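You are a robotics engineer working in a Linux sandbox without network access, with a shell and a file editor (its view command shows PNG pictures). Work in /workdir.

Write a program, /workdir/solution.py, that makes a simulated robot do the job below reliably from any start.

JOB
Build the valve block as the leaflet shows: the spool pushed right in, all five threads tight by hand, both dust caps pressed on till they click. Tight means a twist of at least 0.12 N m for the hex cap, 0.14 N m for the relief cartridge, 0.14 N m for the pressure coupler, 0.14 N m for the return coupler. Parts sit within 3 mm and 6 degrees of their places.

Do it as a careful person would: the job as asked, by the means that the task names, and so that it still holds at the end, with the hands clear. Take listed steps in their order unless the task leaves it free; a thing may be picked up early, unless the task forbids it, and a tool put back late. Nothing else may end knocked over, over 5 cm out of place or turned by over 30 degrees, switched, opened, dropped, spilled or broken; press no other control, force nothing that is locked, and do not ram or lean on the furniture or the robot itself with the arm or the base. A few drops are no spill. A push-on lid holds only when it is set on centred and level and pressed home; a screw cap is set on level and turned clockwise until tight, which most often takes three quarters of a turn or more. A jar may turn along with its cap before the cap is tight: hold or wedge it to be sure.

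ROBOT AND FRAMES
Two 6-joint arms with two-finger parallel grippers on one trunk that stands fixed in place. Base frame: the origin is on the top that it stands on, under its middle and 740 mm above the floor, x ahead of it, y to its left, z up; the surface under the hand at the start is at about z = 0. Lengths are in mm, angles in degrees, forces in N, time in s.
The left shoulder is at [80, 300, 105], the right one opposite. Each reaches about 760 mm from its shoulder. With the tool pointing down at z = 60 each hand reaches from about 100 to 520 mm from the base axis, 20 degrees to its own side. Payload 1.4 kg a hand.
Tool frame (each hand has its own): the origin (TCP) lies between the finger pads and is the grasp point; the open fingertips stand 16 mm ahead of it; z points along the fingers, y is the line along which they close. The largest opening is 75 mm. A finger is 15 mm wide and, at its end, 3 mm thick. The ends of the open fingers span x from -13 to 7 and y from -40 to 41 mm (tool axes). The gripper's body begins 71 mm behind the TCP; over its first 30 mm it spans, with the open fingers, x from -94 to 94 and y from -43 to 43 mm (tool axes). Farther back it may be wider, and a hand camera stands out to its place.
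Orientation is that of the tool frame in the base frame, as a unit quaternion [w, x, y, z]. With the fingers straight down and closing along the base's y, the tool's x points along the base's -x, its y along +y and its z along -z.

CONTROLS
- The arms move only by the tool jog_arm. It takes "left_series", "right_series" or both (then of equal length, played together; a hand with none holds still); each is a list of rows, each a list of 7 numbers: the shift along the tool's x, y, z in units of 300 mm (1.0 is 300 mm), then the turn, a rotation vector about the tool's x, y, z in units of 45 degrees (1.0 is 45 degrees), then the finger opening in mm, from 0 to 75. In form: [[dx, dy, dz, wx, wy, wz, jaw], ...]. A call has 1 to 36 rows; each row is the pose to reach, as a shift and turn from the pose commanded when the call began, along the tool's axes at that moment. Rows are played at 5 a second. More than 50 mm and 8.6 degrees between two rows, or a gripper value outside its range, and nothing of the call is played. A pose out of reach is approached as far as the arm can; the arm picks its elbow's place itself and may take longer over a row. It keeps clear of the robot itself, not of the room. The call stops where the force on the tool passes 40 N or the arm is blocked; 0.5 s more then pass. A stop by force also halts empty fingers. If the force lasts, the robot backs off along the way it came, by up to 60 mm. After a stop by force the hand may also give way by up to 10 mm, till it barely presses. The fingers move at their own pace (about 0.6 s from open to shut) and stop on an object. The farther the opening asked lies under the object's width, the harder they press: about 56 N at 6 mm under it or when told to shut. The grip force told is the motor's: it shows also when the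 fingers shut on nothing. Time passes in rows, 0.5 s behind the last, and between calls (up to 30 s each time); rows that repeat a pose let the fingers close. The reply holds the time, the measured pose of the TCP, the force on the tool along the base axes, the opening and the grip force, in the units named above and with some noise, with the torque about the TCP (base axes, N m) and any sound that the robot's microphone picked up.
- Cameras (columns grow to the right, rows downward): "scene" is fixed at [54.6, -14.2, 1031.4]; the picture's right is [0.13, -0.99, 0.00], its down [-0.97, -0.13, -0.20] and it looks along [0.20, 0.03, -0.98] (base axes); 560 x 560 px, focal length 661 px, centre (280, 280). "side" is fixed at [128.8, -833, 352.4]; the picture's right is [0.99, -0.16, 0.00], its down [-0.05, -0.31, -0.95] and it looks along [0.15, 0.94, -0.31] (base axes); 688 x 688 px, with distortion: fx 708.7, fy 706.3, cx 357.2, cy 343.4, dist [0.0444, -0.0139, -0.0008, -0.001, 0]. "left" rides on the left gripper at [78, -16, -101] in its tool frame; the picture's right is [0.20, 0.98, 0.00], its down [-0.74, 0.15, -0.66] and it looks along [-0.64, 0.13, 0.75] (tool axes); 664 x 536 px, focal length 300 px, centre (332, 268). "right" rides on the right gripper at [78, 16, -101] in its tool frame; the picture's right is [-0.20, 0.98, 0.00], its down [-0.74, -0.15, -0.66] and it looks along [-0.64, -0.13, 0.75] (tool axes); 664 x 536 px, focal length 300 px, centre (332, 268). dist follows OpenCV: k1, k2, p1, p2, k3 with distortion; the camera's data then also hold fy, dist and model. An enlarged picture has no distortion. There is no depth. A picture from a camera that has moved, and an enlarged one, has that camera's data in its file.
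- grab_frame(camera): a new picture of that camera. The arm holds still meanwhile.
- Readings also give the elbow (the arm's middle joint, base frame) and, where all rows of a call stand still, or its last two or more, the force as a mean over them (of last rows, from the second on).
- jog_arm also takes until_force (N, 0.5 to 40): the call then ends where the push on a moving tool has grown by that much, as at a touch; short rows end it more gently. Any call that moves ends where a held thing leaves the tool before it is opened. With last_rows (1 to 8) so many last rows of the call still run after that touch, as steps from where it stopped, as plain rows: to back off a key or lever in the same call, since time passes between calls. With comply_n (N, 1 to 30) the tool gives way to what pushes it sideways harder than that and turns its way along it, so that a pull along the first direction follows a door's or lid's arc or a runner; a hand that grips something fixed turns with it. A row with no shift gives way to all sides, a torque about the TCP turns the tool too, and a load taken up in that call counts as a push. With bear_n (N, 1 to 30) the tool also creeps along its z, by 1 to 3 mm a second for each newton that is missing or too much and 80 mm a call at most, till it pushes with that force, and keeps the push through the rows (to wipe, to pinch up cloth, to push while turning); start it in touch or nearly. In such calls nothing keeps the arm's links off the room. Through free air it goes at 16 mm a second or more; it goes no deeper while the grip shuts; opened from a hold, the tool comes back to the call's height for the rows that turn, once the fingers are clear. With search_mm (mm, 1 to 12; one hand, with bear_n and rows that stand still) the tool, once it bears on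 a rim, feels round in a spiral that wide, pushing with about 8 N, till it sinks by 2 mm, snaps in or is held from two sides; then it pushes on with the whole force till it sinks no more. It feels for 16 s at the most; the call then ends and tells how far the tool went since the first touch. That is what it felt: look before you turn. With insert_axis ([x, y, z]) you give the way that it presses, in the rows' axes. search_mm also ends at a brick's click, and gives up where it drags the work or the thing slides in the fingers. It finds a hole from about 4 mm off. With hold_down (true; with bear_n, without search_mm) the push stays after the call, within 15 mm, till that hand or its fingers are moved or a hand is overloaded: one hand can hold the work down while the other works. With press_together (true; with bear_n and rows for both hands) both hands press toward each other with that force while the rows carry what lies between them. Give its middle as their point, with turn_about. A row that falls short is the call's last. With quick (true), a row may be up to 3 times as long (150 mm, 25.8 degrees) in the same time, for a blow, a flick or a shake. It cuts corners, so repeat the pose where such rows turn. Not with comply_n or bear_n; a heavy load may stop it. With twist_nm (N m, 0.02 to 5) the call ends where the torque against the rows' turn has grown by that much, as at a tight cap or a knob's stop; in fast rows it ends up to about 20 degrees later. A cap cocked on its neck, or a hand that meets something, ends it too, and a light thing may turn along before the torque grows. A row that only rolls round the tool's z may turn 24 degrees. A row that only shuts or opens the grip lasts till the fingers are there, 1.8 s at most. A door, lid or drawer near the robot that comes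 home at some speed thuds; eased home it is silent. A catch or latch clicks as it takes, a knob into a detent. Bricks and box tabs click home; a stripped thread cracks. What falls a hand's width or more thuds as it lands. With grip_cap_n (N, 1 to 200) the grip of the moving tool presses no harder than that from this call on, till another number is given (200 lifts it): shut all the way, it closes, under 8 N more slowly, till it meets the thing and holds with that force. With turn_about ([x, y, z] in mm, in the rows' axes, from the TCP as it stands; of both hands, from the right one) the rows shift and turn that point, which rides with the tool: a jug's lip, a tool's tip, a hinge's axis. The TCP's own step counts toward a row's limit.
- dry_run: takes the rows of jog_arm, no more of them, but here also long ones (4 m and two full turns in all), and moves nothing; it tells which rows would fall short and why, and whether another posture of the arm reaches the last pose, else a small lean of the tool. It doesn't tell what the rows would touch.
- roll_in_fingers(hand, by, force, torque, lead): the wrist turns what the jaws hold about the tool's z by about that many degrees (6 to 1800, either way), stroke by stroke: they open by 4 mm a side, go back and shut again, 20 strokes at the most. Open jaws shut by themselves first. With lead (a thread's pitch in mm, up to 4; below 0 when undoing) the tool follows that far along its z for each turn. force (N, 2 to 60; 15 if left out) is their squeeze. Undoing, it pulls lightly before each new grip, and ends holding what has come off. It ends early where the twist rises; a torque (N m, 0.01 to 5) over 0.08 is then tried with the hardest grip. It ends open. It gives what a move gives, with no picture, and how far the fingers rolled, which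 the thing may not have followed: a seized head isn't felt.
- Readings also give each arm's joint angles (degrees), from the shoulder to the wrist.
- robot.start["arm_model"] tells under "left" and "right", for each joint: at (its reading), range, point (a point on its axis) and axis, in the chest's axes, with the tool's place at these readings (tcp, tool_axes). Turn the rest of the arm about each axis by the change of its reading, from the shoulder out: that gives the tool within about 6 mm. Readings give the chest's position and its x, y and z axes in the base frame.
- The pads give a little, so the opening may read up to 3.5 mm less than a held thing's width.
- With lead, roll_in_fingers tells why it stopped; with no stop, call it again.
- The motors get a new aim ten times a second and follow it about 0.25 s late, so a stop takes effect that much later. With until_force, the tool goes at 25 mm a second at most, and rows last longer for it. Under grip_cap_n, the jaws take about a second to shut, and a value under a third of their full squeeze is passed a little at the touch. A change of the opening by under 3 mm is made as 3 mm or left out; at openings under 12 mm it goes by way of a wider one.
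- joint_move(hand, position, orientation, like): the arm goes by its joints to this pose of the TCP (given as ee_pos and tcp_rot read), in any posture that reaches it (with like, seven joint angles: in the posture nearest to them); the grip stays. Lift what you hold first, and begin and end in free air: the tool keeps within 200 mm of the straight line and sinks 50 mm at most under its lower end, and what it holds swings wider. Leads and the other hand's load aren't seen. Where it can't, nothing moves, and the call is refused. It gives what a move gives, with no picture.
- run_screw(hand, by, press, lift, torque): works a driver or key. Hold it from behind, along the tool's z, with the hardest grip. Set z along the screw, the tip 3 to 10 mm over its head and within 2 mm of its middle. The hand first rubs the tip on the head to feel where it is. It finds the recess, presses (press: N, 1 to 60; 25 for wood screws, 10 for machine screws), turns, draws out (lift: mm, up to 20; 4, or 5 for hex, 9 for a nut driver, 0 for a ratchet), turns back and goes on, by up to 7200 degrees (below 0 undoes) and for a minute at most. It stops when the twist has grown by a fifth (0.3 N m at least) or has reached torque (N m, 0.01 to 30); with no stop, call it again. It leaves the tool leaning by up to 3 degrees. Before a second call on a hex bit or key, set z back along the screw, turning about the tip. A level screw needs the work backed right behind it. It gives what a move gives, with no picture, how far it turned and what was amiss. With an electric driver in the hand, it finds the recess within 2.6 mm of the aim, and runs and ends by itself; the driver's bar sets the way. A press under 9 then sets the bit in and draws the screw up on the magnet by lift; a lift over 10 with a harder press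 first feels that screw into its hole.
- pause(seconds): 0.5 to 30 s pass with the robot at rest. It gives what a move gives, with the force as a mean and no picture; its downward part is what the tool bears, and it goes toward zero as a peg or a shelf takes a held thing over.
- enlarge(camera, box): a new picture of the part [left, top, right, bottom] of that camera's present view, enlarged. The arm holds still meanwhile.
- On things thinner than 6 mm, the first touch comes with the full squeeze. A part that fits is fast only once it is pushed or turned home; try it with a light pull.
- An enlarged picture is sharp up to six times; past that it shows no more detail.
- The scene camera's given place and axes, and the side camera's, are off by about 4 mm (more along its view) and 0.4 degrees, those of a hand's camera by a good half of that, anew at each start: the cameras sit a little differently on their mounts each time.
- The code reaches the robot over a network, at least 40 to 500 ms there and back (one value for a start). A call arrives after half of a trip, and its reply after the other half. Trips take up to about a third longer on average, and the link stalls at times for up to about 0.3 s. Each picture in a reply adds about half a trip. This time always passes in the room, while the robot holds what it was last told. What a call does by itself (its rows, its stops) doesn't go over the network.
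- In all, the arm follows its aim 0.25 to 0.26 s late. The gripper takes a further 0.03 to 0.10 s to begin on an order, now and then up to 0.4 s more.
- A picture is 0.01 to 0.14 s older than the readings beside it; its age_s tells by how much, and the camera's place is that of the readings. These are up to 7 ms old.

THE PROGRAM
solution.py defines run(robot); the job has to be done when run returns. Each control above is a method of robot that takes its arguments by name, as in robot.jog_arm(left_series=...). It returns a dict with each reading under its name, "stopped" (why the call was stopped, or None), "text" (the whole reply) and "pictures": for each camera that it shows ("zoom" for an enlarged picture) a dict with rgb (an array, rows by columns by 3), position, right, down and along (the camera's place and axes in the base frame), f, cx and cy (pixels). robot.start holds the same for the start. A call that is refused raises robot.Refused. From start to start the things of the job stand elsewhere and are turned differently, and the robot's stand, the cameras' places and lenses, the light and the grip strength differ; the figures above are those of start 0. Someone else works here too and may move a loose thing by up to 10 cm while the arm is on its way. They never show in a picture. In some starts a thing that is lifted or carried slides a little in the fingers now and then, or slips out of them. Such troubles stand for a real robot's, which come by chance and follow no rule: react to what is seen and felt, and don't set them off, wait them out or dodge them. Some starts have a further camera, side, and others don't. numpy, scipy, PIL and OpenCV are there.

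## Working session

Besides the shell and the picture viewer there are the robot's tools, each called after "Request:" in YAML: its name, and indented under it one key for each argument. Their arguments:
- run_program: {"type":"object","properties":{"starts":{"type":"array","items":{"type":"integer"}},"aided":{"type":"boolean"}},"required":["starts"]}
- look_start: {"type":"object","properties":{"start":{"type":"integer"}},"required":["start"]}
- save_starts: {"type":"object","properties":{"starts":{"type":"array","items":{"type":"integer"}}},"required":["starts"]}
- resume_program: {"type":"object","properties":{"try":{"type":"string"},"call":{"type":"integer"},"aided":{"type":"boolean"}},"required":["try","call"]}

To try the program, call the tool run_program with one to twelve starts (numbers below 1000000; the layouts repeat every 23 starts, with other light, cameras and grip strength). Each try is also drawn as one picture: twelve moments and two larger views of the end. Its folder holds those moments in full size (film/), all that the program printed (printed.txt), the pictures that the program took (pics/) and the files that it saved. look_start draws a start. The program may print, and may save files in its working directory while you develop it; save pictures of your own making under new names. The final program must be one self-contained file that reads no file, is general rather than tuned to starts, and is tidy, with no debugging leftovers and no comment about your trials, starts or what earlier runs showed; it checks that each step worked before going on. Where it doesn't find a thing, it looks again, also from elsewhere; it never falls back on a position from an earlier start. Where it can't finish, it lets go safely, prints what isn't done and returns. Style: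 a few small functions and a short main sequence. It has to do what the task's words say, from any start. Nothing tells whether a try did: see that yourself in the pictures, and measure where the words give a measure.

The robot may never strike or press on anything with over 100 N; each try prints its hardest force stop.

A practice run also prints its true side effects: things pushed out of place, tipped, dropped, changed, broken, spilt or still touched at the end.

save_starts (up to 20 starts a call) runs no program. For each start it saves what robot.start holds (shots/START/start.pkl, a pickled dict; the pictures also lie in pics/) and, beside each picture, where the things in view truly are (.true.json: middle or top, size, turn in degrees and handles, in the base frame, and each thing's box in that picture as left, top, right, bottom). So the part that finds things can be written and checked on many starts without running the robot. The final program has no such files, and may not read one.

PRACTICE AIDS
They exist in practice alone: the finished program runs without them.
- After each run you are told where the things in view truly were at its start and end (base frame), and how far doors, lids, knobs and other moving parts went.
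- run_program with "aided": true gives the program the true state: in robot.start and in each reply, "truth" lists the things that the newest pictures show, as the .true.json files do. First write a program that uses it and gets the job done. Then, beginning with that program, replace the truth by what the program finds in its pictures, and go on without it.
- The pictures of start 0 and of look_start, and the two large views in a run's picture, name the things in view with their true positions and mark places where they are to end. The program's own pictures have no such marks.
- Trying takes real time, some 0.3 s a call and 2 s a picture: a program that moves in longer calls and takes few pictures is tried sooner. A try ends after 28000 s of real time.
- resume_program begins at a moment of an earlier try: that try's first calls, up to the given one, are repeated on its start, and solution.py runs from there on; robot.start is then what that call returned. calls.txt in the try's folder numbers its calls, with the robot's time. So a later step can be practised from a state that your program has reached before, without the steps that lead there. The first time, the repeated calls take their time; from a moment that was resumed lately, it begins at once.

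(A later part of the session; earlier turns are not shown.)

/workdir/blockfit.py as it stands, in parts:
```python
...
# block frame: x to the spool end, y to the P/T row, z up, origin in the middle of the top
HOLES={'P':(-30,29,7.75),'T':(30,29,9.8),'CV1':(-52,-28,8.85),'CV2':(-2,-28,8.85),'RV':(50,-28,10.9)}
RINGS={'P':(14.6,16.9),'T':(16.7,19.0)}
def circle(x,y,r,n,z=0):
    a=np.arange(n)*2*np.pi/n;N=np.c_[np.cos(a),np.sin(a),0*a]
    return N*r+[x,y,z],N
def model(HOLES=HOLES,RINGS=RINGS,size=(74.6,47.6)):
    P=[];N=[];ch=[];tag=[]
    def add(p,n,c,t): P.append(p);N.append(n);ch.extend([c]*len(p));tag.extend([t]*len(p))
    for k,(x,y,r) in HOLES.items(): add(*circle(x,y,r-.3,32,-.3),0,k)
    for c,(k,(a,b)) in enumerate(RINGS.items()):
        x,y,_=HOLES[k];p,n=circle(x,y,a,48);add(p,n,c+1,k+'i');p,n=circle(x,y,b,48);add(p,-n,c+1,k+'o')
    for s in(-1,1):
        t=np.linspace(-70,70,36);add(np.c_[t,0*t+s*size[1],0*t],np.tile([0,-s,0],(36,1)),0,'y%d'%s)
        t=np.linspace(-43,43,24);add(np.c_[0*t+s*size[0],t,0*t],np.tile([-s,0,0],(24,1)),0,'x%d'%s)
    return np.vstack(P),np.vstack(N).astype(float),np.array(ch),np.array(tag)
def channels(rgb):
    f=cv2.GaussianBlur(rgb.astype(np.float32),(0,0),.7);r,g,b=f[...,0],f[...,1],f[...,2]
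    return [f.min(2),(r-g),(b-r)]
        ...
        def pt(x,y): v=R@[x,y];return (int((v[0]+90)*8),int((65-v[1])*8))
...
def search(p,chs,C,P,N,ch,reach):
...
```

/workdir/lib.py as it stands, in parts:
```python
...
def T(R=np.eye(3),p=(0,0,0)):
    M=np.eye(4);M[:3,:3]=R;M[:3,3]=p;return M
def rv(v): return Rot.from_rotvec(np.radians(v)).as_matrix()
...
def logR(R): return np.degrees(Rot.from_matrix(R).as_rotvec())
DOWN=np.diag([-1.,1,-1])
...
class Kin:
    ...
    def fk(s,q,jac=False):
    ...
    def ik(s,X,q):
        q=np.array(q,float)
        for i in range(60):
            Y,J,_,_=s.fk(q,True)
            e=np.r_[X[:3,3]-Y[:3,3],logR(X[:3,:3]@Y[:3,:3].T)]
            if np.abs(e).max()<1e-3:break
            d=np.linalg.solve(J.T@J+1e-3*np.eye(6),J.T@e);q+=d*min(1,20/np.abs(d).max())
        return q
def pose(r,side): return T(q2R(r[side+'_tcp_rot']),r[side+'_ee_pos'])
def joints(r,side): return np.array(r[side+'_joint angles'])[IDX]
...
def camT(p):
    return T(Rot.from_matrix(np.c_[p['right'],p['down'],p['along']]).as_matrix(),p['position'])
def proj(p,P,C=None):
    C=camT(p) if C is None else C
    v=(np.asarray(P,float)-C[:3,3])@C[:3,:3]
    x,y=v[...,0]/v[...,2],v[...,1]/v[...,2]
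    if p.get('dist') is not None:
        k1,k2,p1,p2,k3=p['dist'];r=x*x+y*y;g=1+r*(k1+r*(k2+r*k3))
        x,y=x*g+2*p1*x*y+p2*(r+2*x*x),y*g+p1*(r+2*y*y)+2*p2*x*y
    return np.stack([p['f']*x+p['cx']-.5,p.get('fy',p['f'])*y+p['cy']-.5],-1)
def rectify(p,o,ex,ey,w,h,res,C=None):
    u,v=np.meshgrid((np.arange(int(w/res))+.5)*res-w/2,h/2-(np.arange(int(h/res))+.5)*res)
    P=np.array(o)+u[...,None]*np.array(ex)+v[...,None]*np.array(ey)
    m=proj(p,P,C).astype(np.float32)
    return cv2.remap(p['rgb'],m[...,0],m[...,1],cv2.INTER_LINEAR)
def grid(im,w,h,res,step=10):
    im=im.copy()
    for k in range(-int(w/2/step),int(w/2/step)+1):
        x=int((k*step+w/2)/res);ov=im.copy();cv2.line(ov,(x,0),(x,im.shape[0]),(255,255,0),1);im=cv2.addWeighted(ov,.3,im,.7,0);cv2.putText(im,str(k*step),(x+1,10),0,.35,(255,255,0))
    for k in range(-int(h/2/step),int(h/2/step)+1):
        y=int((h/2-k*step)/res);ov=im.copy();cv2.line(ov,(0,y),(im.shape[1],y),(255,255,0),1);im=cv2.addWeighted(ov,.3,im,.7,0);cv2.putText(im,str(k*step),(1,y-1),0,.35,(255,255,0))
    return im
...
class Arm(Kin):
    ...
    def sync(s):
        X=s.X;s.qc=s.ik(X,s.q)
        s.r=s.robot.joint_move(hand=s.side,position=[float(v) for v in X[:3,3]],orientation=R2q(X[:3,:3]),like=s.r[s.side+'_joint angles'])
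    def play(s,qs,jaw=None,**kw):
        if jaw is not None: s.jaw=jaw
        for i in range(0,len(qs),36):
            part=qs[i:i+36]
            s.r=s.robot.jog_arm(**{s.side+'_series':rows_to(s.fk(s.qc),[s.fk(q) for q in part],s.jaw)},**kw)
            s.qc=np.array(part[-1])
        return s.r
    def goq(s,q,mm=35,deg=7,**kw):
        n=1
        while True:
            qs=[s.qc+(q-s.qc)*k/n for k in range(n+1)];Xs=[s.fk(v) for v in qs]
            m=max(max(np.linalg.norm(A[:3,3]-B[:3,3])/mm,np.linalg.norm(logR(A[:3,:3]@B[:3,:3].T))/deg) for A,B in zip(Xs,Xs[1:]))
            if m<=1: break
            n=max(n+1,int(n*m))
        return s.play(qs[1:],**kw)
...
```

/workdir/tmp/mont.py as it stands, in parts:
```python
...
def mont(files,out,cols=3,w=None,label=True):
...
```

```bash
cd /workdir; python3 - <<'E'
import re
s=open('blockfit.py').read()
s=s.replace("HOLES={'P':(-30,29,7.75),'T':(30,29,9.8),'CV1':(-52,-28,8.85),'CV2':(-2,-28,8.85),'RV':(50,-28,10.9)}","HOLES={'P':(-30,29,7.8),'T':(30,29,9.8),'CV1':(-52,-28,8.8),'CV2':(-2,-28,8.8),'RV':(50,-28,10.8)}")
s=s.replace("RINGS={'P':(14.6,16.9),'T':(16.7,19.0)}","RINGS={'P':(14.5,17),'T':(16.5,19.0)}")
s=s.replace("circle(x,y,r-.3,32,-.3)","circle(x,y,r,32,0)")
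open('blockfit.py','w').write(s)
E
cat > tmp/bundle.py <<'E'
import sys;sys.path.insert(0,'/workdir')
from blockfit import *
np.set_printoptions(precision=2,suppress=True,linewidth=200)
D=pickle.load(open('tmp/cal2.pkl','rb'))
L=[l for d in D.values() for l in d['log']]
M=model();P,N,ch,tag=M;hole=np.isin(tag,list(HOLES));edge=np.array([t[0] in 'xy' for t in tag])
res={}
for l in L:
    p=l['p'];C=l['C'];chs=channels(p['rgb'])
    for it in range(4):
        e,n,ok=search(p,chs,C,P-N*.3*hole[:,None],N,ch,2)
        P2=P-(N*.8+[0,0,.8])*hole[:,None]-(N*.6+[0,0,.6])*edge[:,None]
        r1=((proj(p,P,C)-e)*n).sum(1);r2=((proj(p,P2,C)-e)*n).sum(1)
        Q=np.where((np.abs(r2)<np.abs(r1))[:,None],P2,P)
        def f(v): return ((proj(p,Q[ok],T(rv(v[3:]),v[:3])@C)-e[ok])*n[ok]).sum(1)
        o=least_squares(f,np.zeros(6),loss='cauchy',f_scale=.3);v=o.x;C=T(rv(v[3:]),v[:3])@C
    l['C']=C;l['J']=o.jac;l['good']=(np.abs(o.fun)<.5).sum()
    sc=np.abs(((proj(p,P+N*.1,C)-proj(p,P,C))*n).sum(1))/.1
    for t in set(tag): res.setdefault(t,[]).extend((((proj(p,P,C)-e)*n).sum(1)/sc)[(tag==t)&ok])
for t,v in sorted(res.items()): print(t,np.histogram(v,np.arange(-1.1,1.7,.2))[0])
print(np.arange(-1,1.6,.2))
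print(sorted(l['good'] for l in L)[:10])
pickle.dump(D,open('tmp/cal3.pkl','wb'))
E
time python3 tmp/bundle.py
cat > tmp/kinfit.py <<'E'
import sys;sys.path.insert(0,'/workdir')
from blockfit import *
np.set_printoptions(precision=2,suppress=True,linewidth=220)
D=pickle.load(open('tmp/cal3.pkl','rb'))
def grav(K,q):
    X,J,P,W=K.fk(q,True)
    pts=[(P[1]+P[2])/2,(P[2]+P[3])/2,(P[3]+P[4])/2,P[5],X[:3,:3]@[-44,0,-90]+X[:3,3]];ms=[1.47,.98,.47,.4,.9]
    return np.array([sum(m*np.cross(c-P[j],[0,0,-9.81e-3])@W[j] for i,(m,c) in enumerate(zip(ms,pts)) if i+1>=j) for j in range(6)])
def run(use):
  tot=[]
  for s,d in D.items():
    B=T(rv([0,0,-90]),d['B'])
    for side in('left','right'):
        K=Kin(d['start'],side);L=[l for l in d['log'] if l['side']==side and l['good']>200]
        for l in L:
            l['X']=pose(l['r'],side);l['q']=K.ik(l['X'],joints(l['r'],side));l['g']=grav(K,l['q'])
        cam=np.linalg.inv(L[0]['X'])@camT(L[0]['p'])
        cams=[np.linalg.inv(l['X'])@camT(l['p']) for l in L]
        cam=T(Rot.from_matrix([c[:3,:3] for c in cams]).mean().as_matrix(),np.mean([c[:3,3] for c in cams],0))
        for l in L: l['q']=K.ik(camT(l['p'])@np.linalg.inv(cam),l['q'])
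        sig=np.r_[[3]*6,[2.5]*3,[.25]*3,[1]*6,[.5]*6,[3]*3,[1]*3,[.3]*6]
        on=np.r_[[1]*12,[use[0]]*6,[use[1]]*6,[use[2]]*6,[use[3]]*6]
        def res(x):
            x=x*on;o=[]
            for l in L:
                q=l['q']+x[:6]+x[12:18]*l['g']+x[18:24]*np.tanh(l['g']/.05)+x[30:36]*np.clip((l['q']-l['qc'])/.25,-1,1)
                C=T(rv(x[27:30]),x[24:27])@K.fk(q)@T(rv(x[9:12]),x[6:9])@cam
                E=np.linalg.inv(B)@C@np.linalg.inv(l['C'])
                o.append(np.r_[E[:3,3],logR(E[:3,:3])])
            return np.array(o)
        o=least_squares(lambda x:np.r_[(res(x)/[.3,.3,.3,.15,.15,.1]).ravel(),x/sig],np.zeros(36))
        r=res(o.x);tot.append(r);x=o.x
        print(s,side[0],'off',x[:6],'cam',x[6:12],*[(n,x[12+6*i:18+6*i]) for i,n in enumerate(('comp','bl','base','dir')) if use[i]],'rms',r.std(0))
  print(use,np.vstack(tot).std(0))
for use in ([0,0,0,0],[1,0,0,0],[1,1,0,0],[1,1,1,0],[1,1,0,1]): run(use)
E
time python3 tmp/kinfit.py | sed 's/array//g'
```

```text
CV1 [  0   0   0  16  83 221 260 432 499 433 533 396 259]
CV2 [  0   0   0   5  79 245 311 576 549 456 590 504 291]
P [  0   0   0   0  13 284 357 649 490 326 282 415 407]
Pi [   0    0    0    7  355 2738 1486  628  299  149   92   48   39]
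Po [   0    0    1   30  918 2992 1008  392  238  132   93   30   12]
RV [  0   1   1  46 160 488 440 592 443 323 367 382 254]
T [  0   0   0   2  98 458 639 583 326 288 373 370 346]
Ti [   0    2    0   13  563 2826 1659  456  253  136   91   45   28]
To [   0    1    2   30 1255 2748 1145  450  156   78   68   48   28]
x-1 [  2   3  37 206 610 987 305  44  57  68   7   0   0]
x1 [   5    5   33  315  668 1091  275  100   29   60   79    6    0]
y-1 [   1    2   11  104  508 1350  614  203  507  534   80   30   16]
y1 [   0    3   43  311  905 1037  514  368  463  163   77   43    6]
[-1.  -0.8 -0.6 -0.4 -0.2 -0.   0.2  0.4  0.6  0.8  1.   1.2  1.4]
[np.int64(225), np.int64(255), np.int64(265), np.int64(267), np.int64(271), np.int64(274), np.int64(276), np.int64(280), np.int64(283), np.int64(290)]
0 l off [ 1.45 -2.21  4.94 -5.89 -1.54  2.37] cam [ -0.51   0.12 -11.87   0.18  -0.2   -0.02] rms [1.46 1.62 2.76 0.38 0.3  0.23]
0 r off [ 1.14 -0.19  0.28 -0.99  1.69 -1.99] cam [ 1.77  0.55 -3.3   0.1  -0.   -0.02] rms [0.73 1.01 0.7  0.38 0.25 0.15]
1 l off [-0.53  0.92 -0.49  0.77 -0.23 -1.79] cam [ 1.91  0.04 -2.09 -0.07  0.01  0.01] rms [0.81 0.61 0.83 0.17 0.17 0.15]
1 r off [-2.23  1.18 -0.72  2.96 -2.28 -1.51] cam [ 1.04  2.    1.38 -0.39  0.39 -0.03] rms [1.22 1.01 1.27 0.27 0.37 0.28]
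3 l off [-0.79  0.81 -0.48  1.11 -0.37 -0.91] cam [ 0.83 -0.37 -3.01  0.15 -0.07  0.01] rms [0.93 0.81 0.72 0.22 0.16 0.2 ]
3 r off [-0.38  1.13 -1.32  2.29  1.6  -2.29] cam [-0.43  1.85  2.64 -0.25 -0.18 -0.03] rms [1.03 1.11 1.74 0.25 0.29 0.2 ]
13 l off [-3.04  2.74 -2.44  5.61 -0.11 -3.48] cam [ 3.87 -4.37  5.67 -0.14  0.08  0.06] rms [2.36 2.25 2.15 0.53 0.46 0.27]
13 r off [ 1.11 -1.05  1.77 -3.08 -0.27  1.93] cam [ 4.25  0.98 -8.93 -0.28 -0.15  0.01] rms [0.96 1.08 1.52 0.43 0.37 0.14]
[0, 0, 0, 0] [1.32 1.35 1.62 0.43 0.36 0.25]
0 l off [ 1.35 -5.06  5.   -5.1  -1.66  2.29] cam [-0.87 -0.   -7.29  0.04 -0.05 -0.02] ('comp', ([-0.  ,  0.32, -0.12,  0.29,  1.78, -0.01])) rms [1.17 1.37 0.84 0.4  0.51 0.22]
0 r off [ 1.07 -0.2  -2.24 -0.18  1.54 -2.06] cam [ 1.8   0.62 -0.26  0.07 -0.01 -0.02] ('comp', ([ 0.  , -0.  ,  0.31, -0.16,  1.17,  0.01])) rms [0.69 0.96 0.5  0.27 0.27 0.16]
1 l off [-0.52  1.38 -1.36  0.97 -0.21 -1.79] cam [ 1.88  0.02 -0.85 -0.04 -0.02  0.01] ('comp', ([-0.  , -0.06,  0.1 ,  0.33,  0.01, -0.  ])) rms [0.57 0.54 0.62 0.16 0.15 0.15]
1 r off [-2.28  1.79 -3.48  3.61 -2.33 -1.58] cam [ 1.    2.01  3.31 -0.44  0.32 -0.03] ('comp', ([-0.  , -0.06,  0.35, -0.09,  0.44, -0.  ])) rms [1.19 0.98 0.69 0.22 0.43 0.3 ]
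3 l off [-0.79  1.   -0.82  1.16 -0.35 -0.93] cam [ 0.77 -0.39 -2.07  0.2  -0.09  0.01] ('comp', ([-0.  , -0.03,  0.03,  0.47, -0.16,  0.01])) rms [0.73 0.56 0.67 0.21 0.2  0.21]
3 r off [-0.42  2.23 -4.7   3.1   1.54 -2.35] cam [-0.37  1.83  4.31 -0.33 -0.28 -0.03] ('comp', ([-0.  , -0.11,  0.44, -0.32,  0.38, -0.  ])) rms [0.99 1.18 0.8  0.21 0.38 0.21]
13 l off [-3.01  4.52 -2.31  5.51 -0.02 -3.5 ] cam [ 3.85 -4.49  6.16 -0.02 -0.05  0.06] ('comp', ([ 0.  , -0.22, -0.06,  0.84, -1.1 ,  0.  ])) rms [1.97 1.75 1.09 0.37 0.72 0.27]
13 r off [ 1.06 -2.63  0.4  -2.72 -0.38  1.9 ] cam [ 4.12  1.14 -6.16 -0.21 -0.08  0.  ] ('comp', ([-0.  ,  0.16,  0.2 ,  0.03,  1.1 ,  0.01])) rms [0.89 0.91 0.74 0.29 0.39 0.15]
[1, 0, 0, 0] [1.11 1.12 0.77 0.35 0.46 0.24]
0 l off [ 1.35 -4.83  5.55 -5.44 -1.66  2.3 ] cam [-0.92 -0.09 -8.04  0.04 -0.07 -0.02] ('comp', ([ 0.  ,  0.31, -0.21,  0.12,  1.87, -0.01])) ('bl', ([ 0.  , -0.13,  0.15,  0.25, -0.08, -0.04])) rms [1.12 1.26 0.84 0.42 0.51 0.21]
0 r off [ 1.08 -0.17 -2.1  -0.18  1.56 -2.06] cam [ 1.82  0.65 -0.27  0.06 -0.02 -0.02] ('comp', ([ 0.  , -0.01,  0.3 , -0.15,  0.81,  0.01])) ('bl', ([ 0.  , -0.  , -0.06, -0.  ,  0.1 ,  0.05])) rms [0.71 0.92 0.5  0.28 0.28 0.16]
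1 l off [-0.52  1.34 -1.29  0.96 -0.21 -1.8 ] cam [ 1.89  0.02 -0.83 -0.04 -0.02  0.01] ('comp', ([-0.  , -0.06,  0.09,  0.33, -0.14, -0.  ])) ('bl', ([-0.  ,  0.04, -0.04,  0.  ,  0.04, -0.  ])) rms [0.57 0.54 0.62 0.15 0.15 0.15]
1 r off [-2.24  1.81 -3.1   3.53 -2.27 -1.56] cam [ 1.05  2.09  3.11 -0.48  0.29 -0.03] ('comp', ([ 0.  , -0.07,  0.31, -0.1 , -0.62, -0.  ])) ('bl', ([ 0.  ,  0.05, -0.09,  0.04,  0.28, -0.01])) rms [1.21 0.7  0.72 0.2  0.41 0.29]
3 l off [-0.79  0.97 -0.75  1.16 -0.35 -0.93] cam [ 0.77 -0.4  -2.03  0.2  -0.09  0.01] ('comp', ([-0.  , -0.03,  0.02,  0.48, -0.37,  0.01])) ('bl', ([ 0.  ,  0.03, -0.02,  0.  ,  0.06,  0.04])) rms [0.72 0.56 0.66 0.2  0.2  0.21]
3 r off [-0.43  2.2  -4.6   3.27  1.55 -2.36] cam [-0.31  1.93  4.7  -0.37 -0.3  -0.03] ('comp', ([-0.  , -0.11,  0.43, -0.23, -0.17, -0.01])) ('bl', ([-0.  ,  0.06, -0.13, -0.11,  0.18, -0.03])) rms [1.01 1.01 0.85 0.22 0.37 0.21]
13 l off [-3.01  4.37 -2.83  5.82 -0.03 -3.5 ] cam [ 3.92 -4.43  6.83 -0.01 -0.04  0.06] ('comp', ([-0.  , -0.22,  0.01,  1.01, -1.22,  0.01])) ('bl', ([ 0.  ,  0.12, -0.08, -0.22,  0.08,  0.02])) rms [1.97 1.65 1.12 0.36 0.73 0.27]
13 r off [ 1.13 -2.47  0.92 -3.12 -0.28  1.96] cam [ 4.1   1.1  -7.18 -0.2  -0.08  0.01] ('comp', ([ 0.  ,  0.14,  0.15, -0.12,  0.44,  0.01])) ('bl', ([-0.  , -0.07,  0.03,  0.24,  0.11,  0.03])) rms [0.95 0.84 0.75 0.27 0.39 0.15]
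[1, 1, 0, 0] [1.11 1.02 0.78 0.35 0.46 0.24]
0 l off [ 1.93 -0.79  1.22 -4.19 -1.92  1.11] cam [ 1.02 -1.01 -2.37  0.09 -0.03  0.  ] ('comp', ([-0.  ,  0.06, -0.09,  0.21,  0.08,  0.  ])) ('bl', ([-0.  , -0.02,  0.03,  0.08,  0.03,  0.01])) ('base', ([-2.78,  4.62, -1.43,  0.58, -0.31,  1.87])) rms [0.31 0.41 0.24 0.24 0.14 0.21]
0 r off [ 0.49 -1.08  0.08 -0.95  1.3  -2.58] cam [ 1.51  0.96 -1.11 -0.01 -0.03 -0.03] ('comp', ([ 0.  ,  0.04,  0.13,  0.09,  1.  , -0.  ])) ('bl', ([-0.  , -0.03,  0.  ,  0.03,  0.09, -0.01])) ('base', ([-0.87,  3.54,  0.78, -0.31, -0.15, -0.04])) rms [0.67 0.79 0.41 0.2  0.22 0.17]
1 l off [-1.21  0.39  1.26  0.12 -0.59 -1.57] cam [ 1.32  0.46 -1.37 -0.09 -0.18  0.01] ('comp', ([ 0.  ,  0.04, -0.06,  0.53,  0.89, -0.01])) ('bl', ([-0.  ,  0.01,  0.03,  0.11,  0.04, -0.03])) ('base', ([ 1.43, -1.41,  1.92, -0.19, -0.93, -0.89])) rms [0.25 0.3  0.19 0.14 0.12 0.15]
1 r off [-2.67 -0.49  0.06  2.69 -2.85  0.14] cam [ 0.15  0.25  0.49 -0.3   0.13 -0.  ] ('comp', ([-0.  ,  0.07,  0.13,  0.12,  0.59, -0.  ])) ('bl', ([ 0.  , -0.01,  0.  ,  0.15,  0.16, -0.01])) ('base', ([ 5.09, -3.65, -3.88,  0.02, -0.87,  2.1 ])) rms [0.66 0.68 0.31 0.18 0.16 0.17]
3 l off [-1.06 -0.22  1.42  0.4  -0.79 -0.11] cam [ 0.22  0.77 -4.21  0.16 -0.18 -0.01] ('comp', ([-0.  ,  0.06, -0.1 ,  0.43,  0.11,  0.01])) ('bl', ([-0.  , -0.01,  0.04,  0.1 ,  0.05,  0.05])) ('base', ([ 2.66,  2.51, -1.93,  0.28, -0.76, -1.09])) rms [0.35 0.37 0.24 0.2  0.12 0.18]
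3 r off [-1.24 -0.98  0.1   2.05  1.28 -1.41] cam [-1.43  0.8   0.09 -0.27 -0.42 -0.02] ('comp', ([ 0.  ,  0.07,  0.13,  0.02,  0.43, -0.01])) ('bl', ([ 0.  , -0.03,  0.  ,  0.1 ,  0.13, -0.03])) ('base', ([ 2.83,  2.1 , -2.49,  0.05, -0.31,  1.77])) rms [0.59 0.78 0.58 0.22 0.16 0.16]
13 l off [-2.86 -0.02  2.37  3.72 -0.92 -0.2 ] cam [ 2.08 -0.39  0.42 -0.11 -0.14  0.  ] ('comp', ([-0.  ,  0.05, -0.09,  0.61,  0.58,  0.  ])) ('bl', ([ 0.  , -0.  ,  0.07,  0.05, -0.01,  0.02])) ('base', ([ 8.96,  9.84, -3.68,  0.54, -0.97, -3.32])) rms [0.48 0.49 0.27 0.18 0.09 0.17]
13 r off [ 0.83 -0.42 -0.9  -2.48 -0.62  0.8 ] cam [ 4.42  2.04 -4.57 -0.35 -0.02 -0.01] ('comp', ([ 0.  ,  0.07,  0.25, -0.05,  0.88,  0.  ])) ('bl', ([ 0.  , -0.01, -0.03,  0.06,  0.08,  0.01])) ('base', ([-2.35,  2.48,  1.53,  0.16, -0.76, -1.01])) rms [0.6  0.74 0.44 0.19 0.18 0.16]
[1, 1, 1, 0] [0.51 0.6  0.35 0.19 0.15 0.17]
0 l off [ 1.38 -4.81  5.82 -5.73 -1.61  2.33] cam [-0.75  0.14 -9.25  0.04 -0.04 -0.02] ('comp', ([ 0.  ,  0.31, -0.21,  0.24,  1.58, -0.01])) ('bl', ([-0.  , -0.13,  0.16,  0.2 , -0.17, -0.06])) ('dir', ([ 0.04,  0.03,  0.04, -0.08,  0.18,  0.09])) rms [1.08 1.29 0.81 0.4  0.51 0.17]
0 r off [ 1.08 -0.16 -2.14 -0.04  1.51 -2.08] cam [ 1.97  0.51  0.25  0.1  -0.05 -0.02] ('comp', ([-0.  , -0.  ,  0.27, -0.25,  1.2 ,  0.  ])) ('bl', ([-0.  , -0.  , -0.06,  0.09,  0.03,  0.01])) ('dir', ([ 0.19,  0.03, -0.02,  0.06,  0.03,  0.09])) rms [0.56 0.68 0.53 0.25 0.28 0.11]
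1 l off [-0.57  1.32 -1.89  0.83 -0.19 -1.77] cam [ 1.52  0.12 -1.62 -0.03 -0.03  0.01] ('comp', ([ 0.  , -0.05,  0.22,  0.3 , -0.16,  0.01])) ('bl', ([ 0.  ,  0.04, -0.05,  0.03,  0.04,  0.04])) ('dir', ([0.2 , 0.04, 0.07, 0.02, 0.07, 0.03])) rms [0.46 0.48 0.53 0.15 0.16 0.09]
1 r off [-2.3   1.85 -3.71  3.51 -2.38 -1.67] cam [ 1.12  2.18  2.88 -0.4   0.2  -0.03] ('comp', ([ 0.  , -0.07,  0.41, -0.23, -0.22,  0.  ])) ('bl', ([ 0.  ,  0.05, -0.1 ,  0.15,  0.13,  0.  ])) ('dir', ([0.27, 0.08, 0.07, 0.02, 0.15, 0.15])) rms [0.97 0.51 0.58 0.23 0.38 0.23]
3 l off [-0.77  0.97 -0.9   1.07 -0.3  -0.89] cam [ 0.21 -0.33 -2.61  0.21 -0.09  0.01] ('comp', ([ 0.  , -0.03,  0.07,  0.52, -0.56,  0.01])) ('bl', ([-0.  ,  0.03, -0.02, -0.02,  0.12,  0.03])) ('dir', ([0.15, 0.05, 0.1 , 0.03, 0.01, 0.03])) rms [0.66 0.46 0.63 0.21 0.21 0.14]
3 r off [-0.39  2.14 -4.8   3.31  1.58 -2.36] cam [-0.21  1.85  4.89 -0.32 -0.32 -0.03] ('comp', ([-0.  , -0.1 ,  0.45, -0.31, -0.29,  0.  ])) ('bl', ([ 0.  ,  0.06, -0.13, -0.07,  0.11,  0.02])) ('dir', ([0.21, 0.08, 0.  , 0.04, 0.16, 0.11])) rms [0.91 0.67 0.72 0.23 0.38 0.18]
13 l off [-2.98  4.3  -2.57  5.37  0.01 -3.49] cam [ 2.94 -4.22  4.31 -0.04 -0.07  0.06] ('comp', ([-0.  , -0.2 ,  0.06,  1.04, -1.32, -0.  ])) ('bl', ([-0.  ,  0.12, -0.07, -0.26,  0.19, -0.01])) ('dir', ([ 0.38,  0.12,  0.21,  0.07, -0.02,  0.02])) rms [1.55 1.39 0.84 0.37 0.76 0.25]
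13 r off [ 1.15 -2.52  0.79 -3.16 -0.3   1.96] cam [ 4.14  1.03 -7.41 -0.16 -0.08  0.01] ('comp', ([-0.  ,  0.15,  0.18, -0.2 ,  0.65,  0.  ])) ('bl', ([-0.  , -0.07,  0.02,  0.25,  0.05,  0.02])) ('dir', ([ 0.13,  0.03, -0.01, -0.02,  0.01,  0.02])) rms [0.91 0.67 0.77 0.26 0.39 0.11]
[1, 1, 0, 1] [0.95 0.86 0.69 0.34 0.45 0.2 ]
real	0m6.405s
user	0m6.027s
sys	0m0.560s

real	0m39.620s
user	0m39.598s
sys	0m0.168s
```

```bash
cd /workdir; cat > tmp/kinfit.py <<'E'
import sys;sys.path.insert(0,'/workdir')
from blockfit import *
np.set_printoptions(precision=2,suppress=True,linewidth=250)
D=pickle.load(open('tmp/cal3.pkl','rb'))
def grav(K,q):
    X,J,P,W=K.fk(q,True)
    pts=[(P[1]+P[2])/2,(P[2]+P[3])/2,(P[3]+P[4])/2,P[5],X[:3,:3]@[-44,0,-90]+X[:3,3]];ms=[1.47,.98,.47,.4,.9]
    return np.array([sum(m*np.cross(c-P[j],[0,0,-9.81e-3])@W[j] for i,(m,c) in enumerate(zip(ms,pts)) if i+1>=j) for j in range(6)])
S=[]
for s,d in D.items():
    B=T(rv([0,0,-90]),d['B'])
    for side in('left','right'):
        K=Kin(d['start'],side);L=[l for l in d['log'] if l['side']==side and l['good']>200]
        for l in L:
            l['X']=pose(l['r'],side);l['q']=K.ik(l['X'],joints(l['r'],side));l['g']=grav(K,l['q'])
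        cams=[np.linalg.inv(l['X'])@camT(l['p']) for l in L]
        cam=T(Rot.from_matrix([c[:3,:3] for c in cams]).mean().as_matrix(),np.mean([c[:3,3] for c in cams],0))
        if s==0: print(cam,L[0]['g'],L[1]['g'])
        for l in L: l['q']=K.ik(camT(l['p'])@np.linalg.inv(cam),l['q'])
        S.append((s,side,K,L,cam,B))
def fk(K,q,dp):
    A=np.eye(4)
    for i in range(6):
        R=rv(K.ax[i]*(q[i]-K.at[i]));A=A@T(rv(dp[i,3:]),dp[i,:3]+K.pt[i]-rv(dp[i,3:])@K.pt[i])@T(R,K.pt[i]-R@K.pt[i])
    return A@K.M
def run(name,sig):
  tot=[];sig=np.r_[[3]*6,[2.5]*3,[.25]*3,sig];act=np.where(sig>0)[0];cost=0
  for s,side,K,L,cam,B in S:
        def full(v): x=np.zeros(len(sig));x[act]=v;return x
        def res(x):
            o=[]
            for l in L:
                q=l['q']+x[:6]+x[12:18]*l['g']+x[18:24]*np.clip((l['q']-l['qc'])/.25,-1,1)*np.exp(-(l['g']/.3)**2)
                C=fk(K,q,x[24:].reshape(6,6))@T(rv(x[9:12]),x[6:9])@cam
                E=np.linalg.inv(B)@C@np.linalg.inv(l['C'])
                o.append(np.r_[E[:3,3],logR(E[:3,:3])])
            return np.array(o)
        o=least_squares(lambda v:np.r_[(res(full(v))/[.3,.3,.3,.15,.15,.1]).ravel(),v/sig[act]],np.zeros(len(act)),max_nfev=6)
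        x=full(o.x);r=res(x);tot.append(r);cost+=o.cost+.5*np.linalg.slogdet((o.jac*sig[act]).T@(o.jac*sig[act]))[1]
        if name.endswith('*'): print(s,side[0],'off',x[:6],'cam',x[6:12],'comp',x[13:17],'dir',x[[18,22,23]],'base',x[24:29])
  print(name,round(cost),np.vstack(tot).std(0))
c=[0,.1,.15,.5,.5,0];d=[.3]*6
run('base*',np.r_[c,d,[4,4,4,.7,.7,0],[0]*30])
run('base no tilt',np.r_[c,d,[4,4,4,0,0,0],[0]*30])
run('links',np.r_[c,d,[4,4,4,.7,.7,0],[1,1,1,.3,.3,.3]*5])
run('links pos',np.r_[c,d,[4,4,4,.7,.7,0],[1,1,1,0,0,0]*5])
run('links rot',np.r_[c,d,[4,4,4,.7,.7,0],[0,0,0,.3,.3,.3]*5])
E
time python3 tmp/kinfit.py | sed 's/array//g'
```

```text
[[   0.2    -0.74   -0.64   78.14]
 [   0.98    0.15    0.13  -16.11]
 [  -0.     -0.66    0.75 -100.74]
 [   0.      0.      0.      1.  ]] [ 0.    6.55  5.65  0.12  0.02 -0.  ] [ 0.    6.64  6.3   0.72 -0.05  0.  ]
[[ -0.2   -0.74  -0.64  78.19]
 [  0.98  -0.15  -0.13  16.23]
 [  0.    -0.66   0.75 -99.77]
 [  0.     0.     0.     1.  ]] [ 0.    8.8   6.19  0.62  0.19 -0.  ] [ 0.    7.64  6.48  0.92  0.36 -0.  ]
0 l off [-0.08 -0.37 -0.   -3.54 -1.95  0.98] cam [ 0.98 -1.02 -3.08  0.1  -0.02  0.  ] comp [0.05 0.01 0.09 0.33] dir [0.15 0.13 0.13] base [-13.63   5.45  -1.12   0.43  -0.44]
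0 r off [ 0.45 -0.76 -0.53 -0.71  1.2  -2.59] cam [ 1.75  0.89 -0.41  0.01 -0.05 -0.02] comp [0.02 0.17 0.01 1.49] dir [0.2  0.03 0.08] base [-1.63  2.91  2.72 -0.36 -0.2 ]
1 l off [-0.3   0.7   0.14  0.5  -0.57 -1.51] cam [ 1.25  0.58 -2.04 -0.06 -0.15  0.01] comp [0.02 0.05 0.43 0.82] dir [0.14 0.1  0.04] base [ 4.69 -1.17  0.34 -0.14 -0.87]
1 r off [-0.71 -0.44 -0.5   3.09 -2.99  0.01] cam [ 0.23  0.15 -0.11 -0.26  0.16 -0.  ] comp [ 0.05  0.17 -0.11  0.98] dir [0.17 0.07 0.05] base [14.08 -1.89 -3.75 -0.29 -0.77]
3 l off [ 0.05 -0.14  0.41  0.73 -0.74 -0.08] cam [ 0.03  0.86 -4.86  0.16 -0.12 -0.01] comp [0.04 0.01 0.34 0.  ] dir [0.1  0.04 0.05] base [ 6.9   1.86 -1.08  0.44 -0.59]
3 r off [ 0.53 -1.24  0.14  2.21  1.17 -1.42] cam [-1.29  0.69 -0.15 -0.25 -0.38 -0.02] comp [ 0.06  0.1  -0.01  0.65] dir [0.18 0.09 0.05] base [11.77  3.45 -2.77 -0.31 -0.2 ]
13 l off [ 0.32  0.16  1.29  4.08 -0.9  -0.34] cam [ 1.88 -0.43 -0.99 -0.11 -0.07  0.01] comp [0.02 0.   0.42 0.18] dir [0.18 0.02 0.04] base [23.47  6.47 -1.91  0.82 -0.78]
13 r off [-0.15 -0.26 -1.14 -2.35 -0.72  0.81] cam [ 4.57  1.91 -4.17 -0.32 -0.02 -0.01] comp [ 0.05  0.25 -0.08  1.33] dir [0.16 0.02 0.  ] base [-8.53  0.53  1.64  0.07 -0.8 ]
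base* 1246 [0.44 0.44 0.36 0.19 0.16 0.11]
base no tilt 1755 [0.53 0.51 0.59 0.22 0.24 0.13]
links 1149 [0.29 0.34 0.31 0.19 0.14 0.08]
links pos 1185 [0.37 0.39 0.3  0.19 0.15 0.1 ]
links rot 1191 [0.34 0.38 0.35 0.19 0.16 0.09]
real	0m42.055s
user	0m53.743s
sys	0m0.224s
```

```bash
cd /workdir; cat > solution.py <<'E'
import sys,os,time; sys.path.insert(0,'/workdir')
from lib import *
def run(robot):
    A=Arm(robot,'right');A.sync();log=[]
    side=robot.start['pictures']['side']
    for yaw,jaw in ((0,75),(0,0),(90,0),(90,30),(90,75),(-90,20)):
        X=T(rv([0,0,yaw])@DOWN,[330,-400,130]);A.jaw=jaw
        A.goq(A.ok(X));A.play([A.qc]*5)
        for half,off in ((190,(-30,0,-90)),(60,(-10,0,-25))):
            u=proj(side,X[:3,3]+X[:3,:3]@off)
            r=robot.enlarge(camera='side',box=[int(u[0]-half*1.4),int(u[1]-half*1.4),int(u[0]+half*1.4),int(u[1]+half*1.4)])
            log.append((A.X,jaw,r['pictures']['zoom']))
        r=robot.enlarge(camera='right',box=[182,100,482,400]);log.append((A.X,jaw,r['pictures']['zoom']))
    pickle.dump(log,open('log.pkl','wb'))
E
```

```text
(no output)
```

Request:
run_program:
  starts: [0]

```text
start 0: the program crashed; ended at 4 s after 4 calls; force stops 0; side effects: none; picture: runs/006_start0/film.png
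truly, at the start (base frame, mm): poppet middle [389.0, 129.0, 9.0], turned -5.0 degrees; poppet spring middle [403.0, 54.0, 8.0], turned 37.0 degrees; poppet middle [198.0, -43.0, 9.0], turned -176.0 degrees; poppet spring middle [195.0, 34.0, 7.0], turned 87.0 degrees; control spool middle [225.0, -218.0, 23.0], turned 180.0 degrees; hex cap middle [325.0, 252.0, 18.0], turned -90.0 degrees; hex cap middle [380.0, 198.0, 10.0], turned 44.0 degrees; relief cartridge middle [140.0, 18.0, 13.0], turned 26.0 degrees; pressure coupler middle [280.0, -345.0, 12.0], turned 114.0 degrees; return coupler middle [409.0, -194.0, 14.0], turned -2.0 degrees; dust cap middle [174.0, 306.0, 9.0], turned 26.0 degrees; dust cap middle [222.0, 357.0, 11.0], turned 74.0 degrees; valve block middle [275.0, 30.0, 34.0], turned -90.0 degrees; leaflet middle [597.0, 7.0, 133.0], turned -72.0 degrees; seal box middle [703.0, 445.0, 30.0], turned -100.0 degrees; carton middle [695.0, -480.0, 55.0], turned -89.0 degrees
truly, at the end (base frame, mm): poppet middle [389.0, 129.0, 9.0], turned -5.0 degrees; poppet spring middle [403.0, 54.0, 8.0], turned 37.0 degrees; poppet middle [198.0, -43.0, 9.0], turned -176.0 degrees; poppet spring middle [195.0, 34.0, 7.0], turned 87.0 degrees; control spool middle [225.0, -218.0, 23.0], turned 180.0 degrees; hex cap middle [325.0, 252.0, 18.0], turned -90.0 degrees; hex cap middle [380.0, 198.0, 10.0], turned 44.0 degrees; relief cartridge middle [140.0, 18.0, 13.0], turned 26.0 degrees; pressure coupler middle [280.0, -345.0, 12.0], turned 114.0 degrees; return coupler middle [409.0, -194.0, 14.0], turned -2.0 degrees; dust cap middle [174.0, 306.0, 9.0], turned 26.0 degrees; dust cap middle [222.0, 357.0, 11.0], turned 74.0 degrees; valve block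 middle [275.0, 30.0, 34.0], turned -90.0 degrees; leaflet middle [597.0, 7.0, 133.0], turned -72.0 degrees; seal box middle [703.0, 445.0, 30.0], turned -100.0 degrees; carton middle [695.0, -480.0, 55.0], turned -89.0 degrees
Traceback (most recent call last):
  File "solution.py", line 11, in run
    r=robot.enlarge(camera='side',box=[int(u[0]-half*1.4),int(u[1]-half*1.4),int(u[0]+half*1.4),int(u[1]+half*1.4)])
Refused: 856 is not a number from 0 to 688
```

```bash
cd /workdir; python3 - <<'E'
from lib import *
import glob,sys
sys.path.insert(0,'tmp');from mont import mont
L=pickle.load(open(sorted(glob.glob('runs/*_start0/log.pkl'))[-1],'rb'))
ims=[]
for i,ax,w,res,st in ((0,0,360,.6,20),(12,1,360,.6,20),(4,0,120,.2,10),(7,1,120,.2,10),(10,1,120,.2,10)):
    X,jaw,p=L[i];R=X[:3,:3];c=(0,0,-100) if w>200 else (0,0,-30)
    im=rectify(p,X[:3,3]+R@c,R[:,ax],-R[:,2],w,w,res);ims.append(grid(np.clip((im/255.)**.6*255,0,255).astype(np.uint8),w,w,res,st)[:,:,::-1])
ims.append(cv2.resize(L[5][2]['rgb'][:,:,::-1],(600,600)));print(L[5][2]['rgb'].shape,L[5][2]['f'])
mont(ims,'tmp/a.png',3)
E
```

```text
Traceback (most recent call last):
  File "<stdin>", line 7, in <module>
KeyError: 0
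```

View /workdir/tmp/a.png

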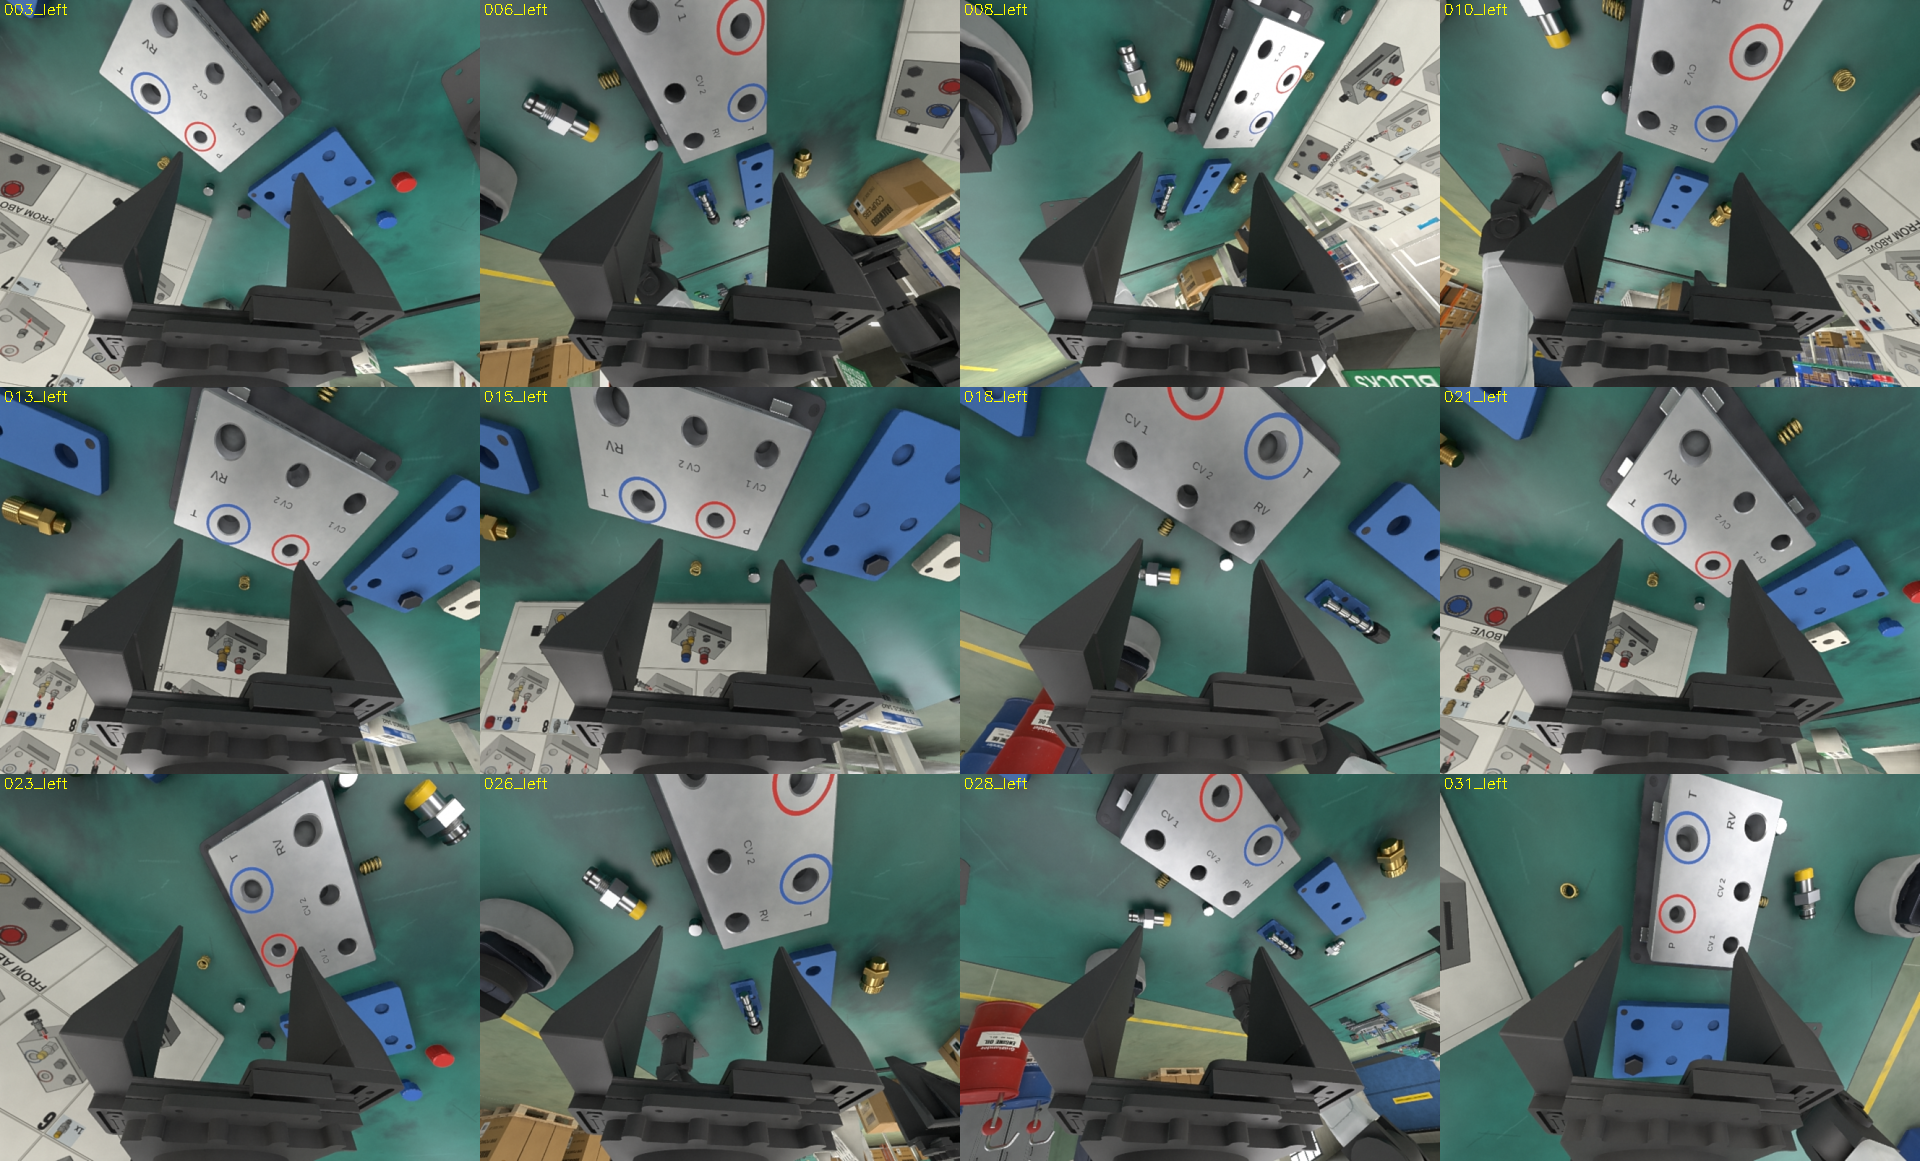

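```bash
cd /workdir; sed -i 's/\[330,-400,130\]/[300,-330,130]/; s/box=\[int(u\[0\]-half\*1.4),int(u\[1\]-half\*1.4),int(u\[0\]+half\*1.4),int(u\[1\]+half\*1.4)\]/box=[int(v) for v in np.clip(np.r_[u-half*1.2,u+half*1.2],0,688)]/' solution.py; rm tmp/a.png
```

```text
(no output)
```

Request:
run_program:
  starts: [0]
  aided: true

```text
start 0: the program ran to its end; ended at 28 s after 31 calls; force stops 0; side effects: none; picture: runs/007_start0/film.png
truly, at the start (base frame, mm): poppet middle [389.0, 129.0, 9.0], turned -5.0 degrees; poppet spring middle [403.0, 54.0, 8.0], turned 37.0 degrees; poppet middle [198.0, -43.0, 9.0], turned -176.0 degrees; poppet spring middle [195.0, 34.0, 7.0], turned 87.0 degrees; control spool middle [225.0, -218.0, 23.0], turned 180.0 degrees; hex cap middle [325.0, 252.0, 18.0], turned -90.0 degrees; hex cap middle [380.0, 198.0, 10.0], turned 44.0 degrees; relief cartridge middle [140.0, 18.0, 13.0], turned 26.0 degrees; pressure coupler middle [280.0, -345.0, 12.0], turned 114.0 degrees; return coupler middle [409.0, -194.0, 14.0], turned -2.0 degrees; dust cap middle [174.0, 306.0, 9.0], turned 26.0 degrees; dust cap middle [222.0, 357.0, 11.0], turned 74.0 degrees; valve block middle [275.0, 30.0, 34.0], turned -90.0 degrees; leaflet middle [597.0, 7.0, 133.0], turned -72.0 degrees; seal box middle [703.0, 445.0, 30.0], turned -100.0 degrees; carton middle [695.0, -480.0, 55.0], turned -89.0 degrees
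truly, at the end (base frame, mm): poppet middle [389.0, 129.0, 9.0], turned -5.0 degrees; poppet spring middle [403.0, 54.0, 8.0], turned 37.0 degrees; poppet middle [198.0, -43.0, 9.0], turned -176.0 degrees; poppet spring middle [195.0, 34.0, 7.0], turned 87.0 degrees; control spool middle [225.0, -218.0, 23.0], turned 180.0 degrees; hex cap middle [325.0, 252.0, 18.0], turned -90.0 degrees; hex cap middle [380.0, 198.0, 10.0], turned 44.0 degrees; relief cartridge middle [140.0, 18.0, 13.0], turned 26.0 degrees; pressure coupler middle [280.0, -345.0, 12.0], turned 114.0 degrees; return coupler middle [409.0, -194.0, 14.0], turned -2.0 degrees; dust cap middle [174.0, 306.0, 9.0], turned 26.0 degrees; dust cap middle [222.0, 357.0, 11.0], turned 74.0 degrees; valve block middle [275.0, 30.0, 34.0], turned -90.0 degrees; leaflet middle [597.0, 7.0, 133.0], turned -72.0 degrees; seal box middle [703.0, 445.0, 30.0], turned -100.0 degrees; seal box middle [695.0, 580.0, 30.0], turned -94.0 degrees
```

```bash
cd /workdir; python3 - <<'E'
from lib import *
import glob,sys
sys.path.insert(0,'tmp');from mont import mont
L=pickle.load(open(sorted(glob.glob('runs/*_start0/log.pkl'))[-1],'rb'))
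ims=[]
for i,ax,w,res,st in ((0,0,360,.6,20),(12,1,360,.6,20),(4,0,120,.2,10),(7,1,120,.2,10),(10,1,120,.2,10)):
    X,jaw,p=L[i];R=X[:3,:3];c=(0,0,-100) if w>200 else (0,0,-30)
    im=rectify(p,X[:3,3]+R@c,R[:,ax],-R[:,2],w,w,res);ims.append(grid(np.clip((im/255.)**.6*255,0,255).astype(np.uint8),w,w,res,st)[:,:,::-1])
ims.append(cv2.resize(L[5][2]['rgb'][:,:,::-1],(600,600)));print(L[5][2]['rgb'].shape,L[5][2]['f'])
mont(ims,'tmp/a.png',3)
E
```

```text
(536, 664, 3) 536.4
```

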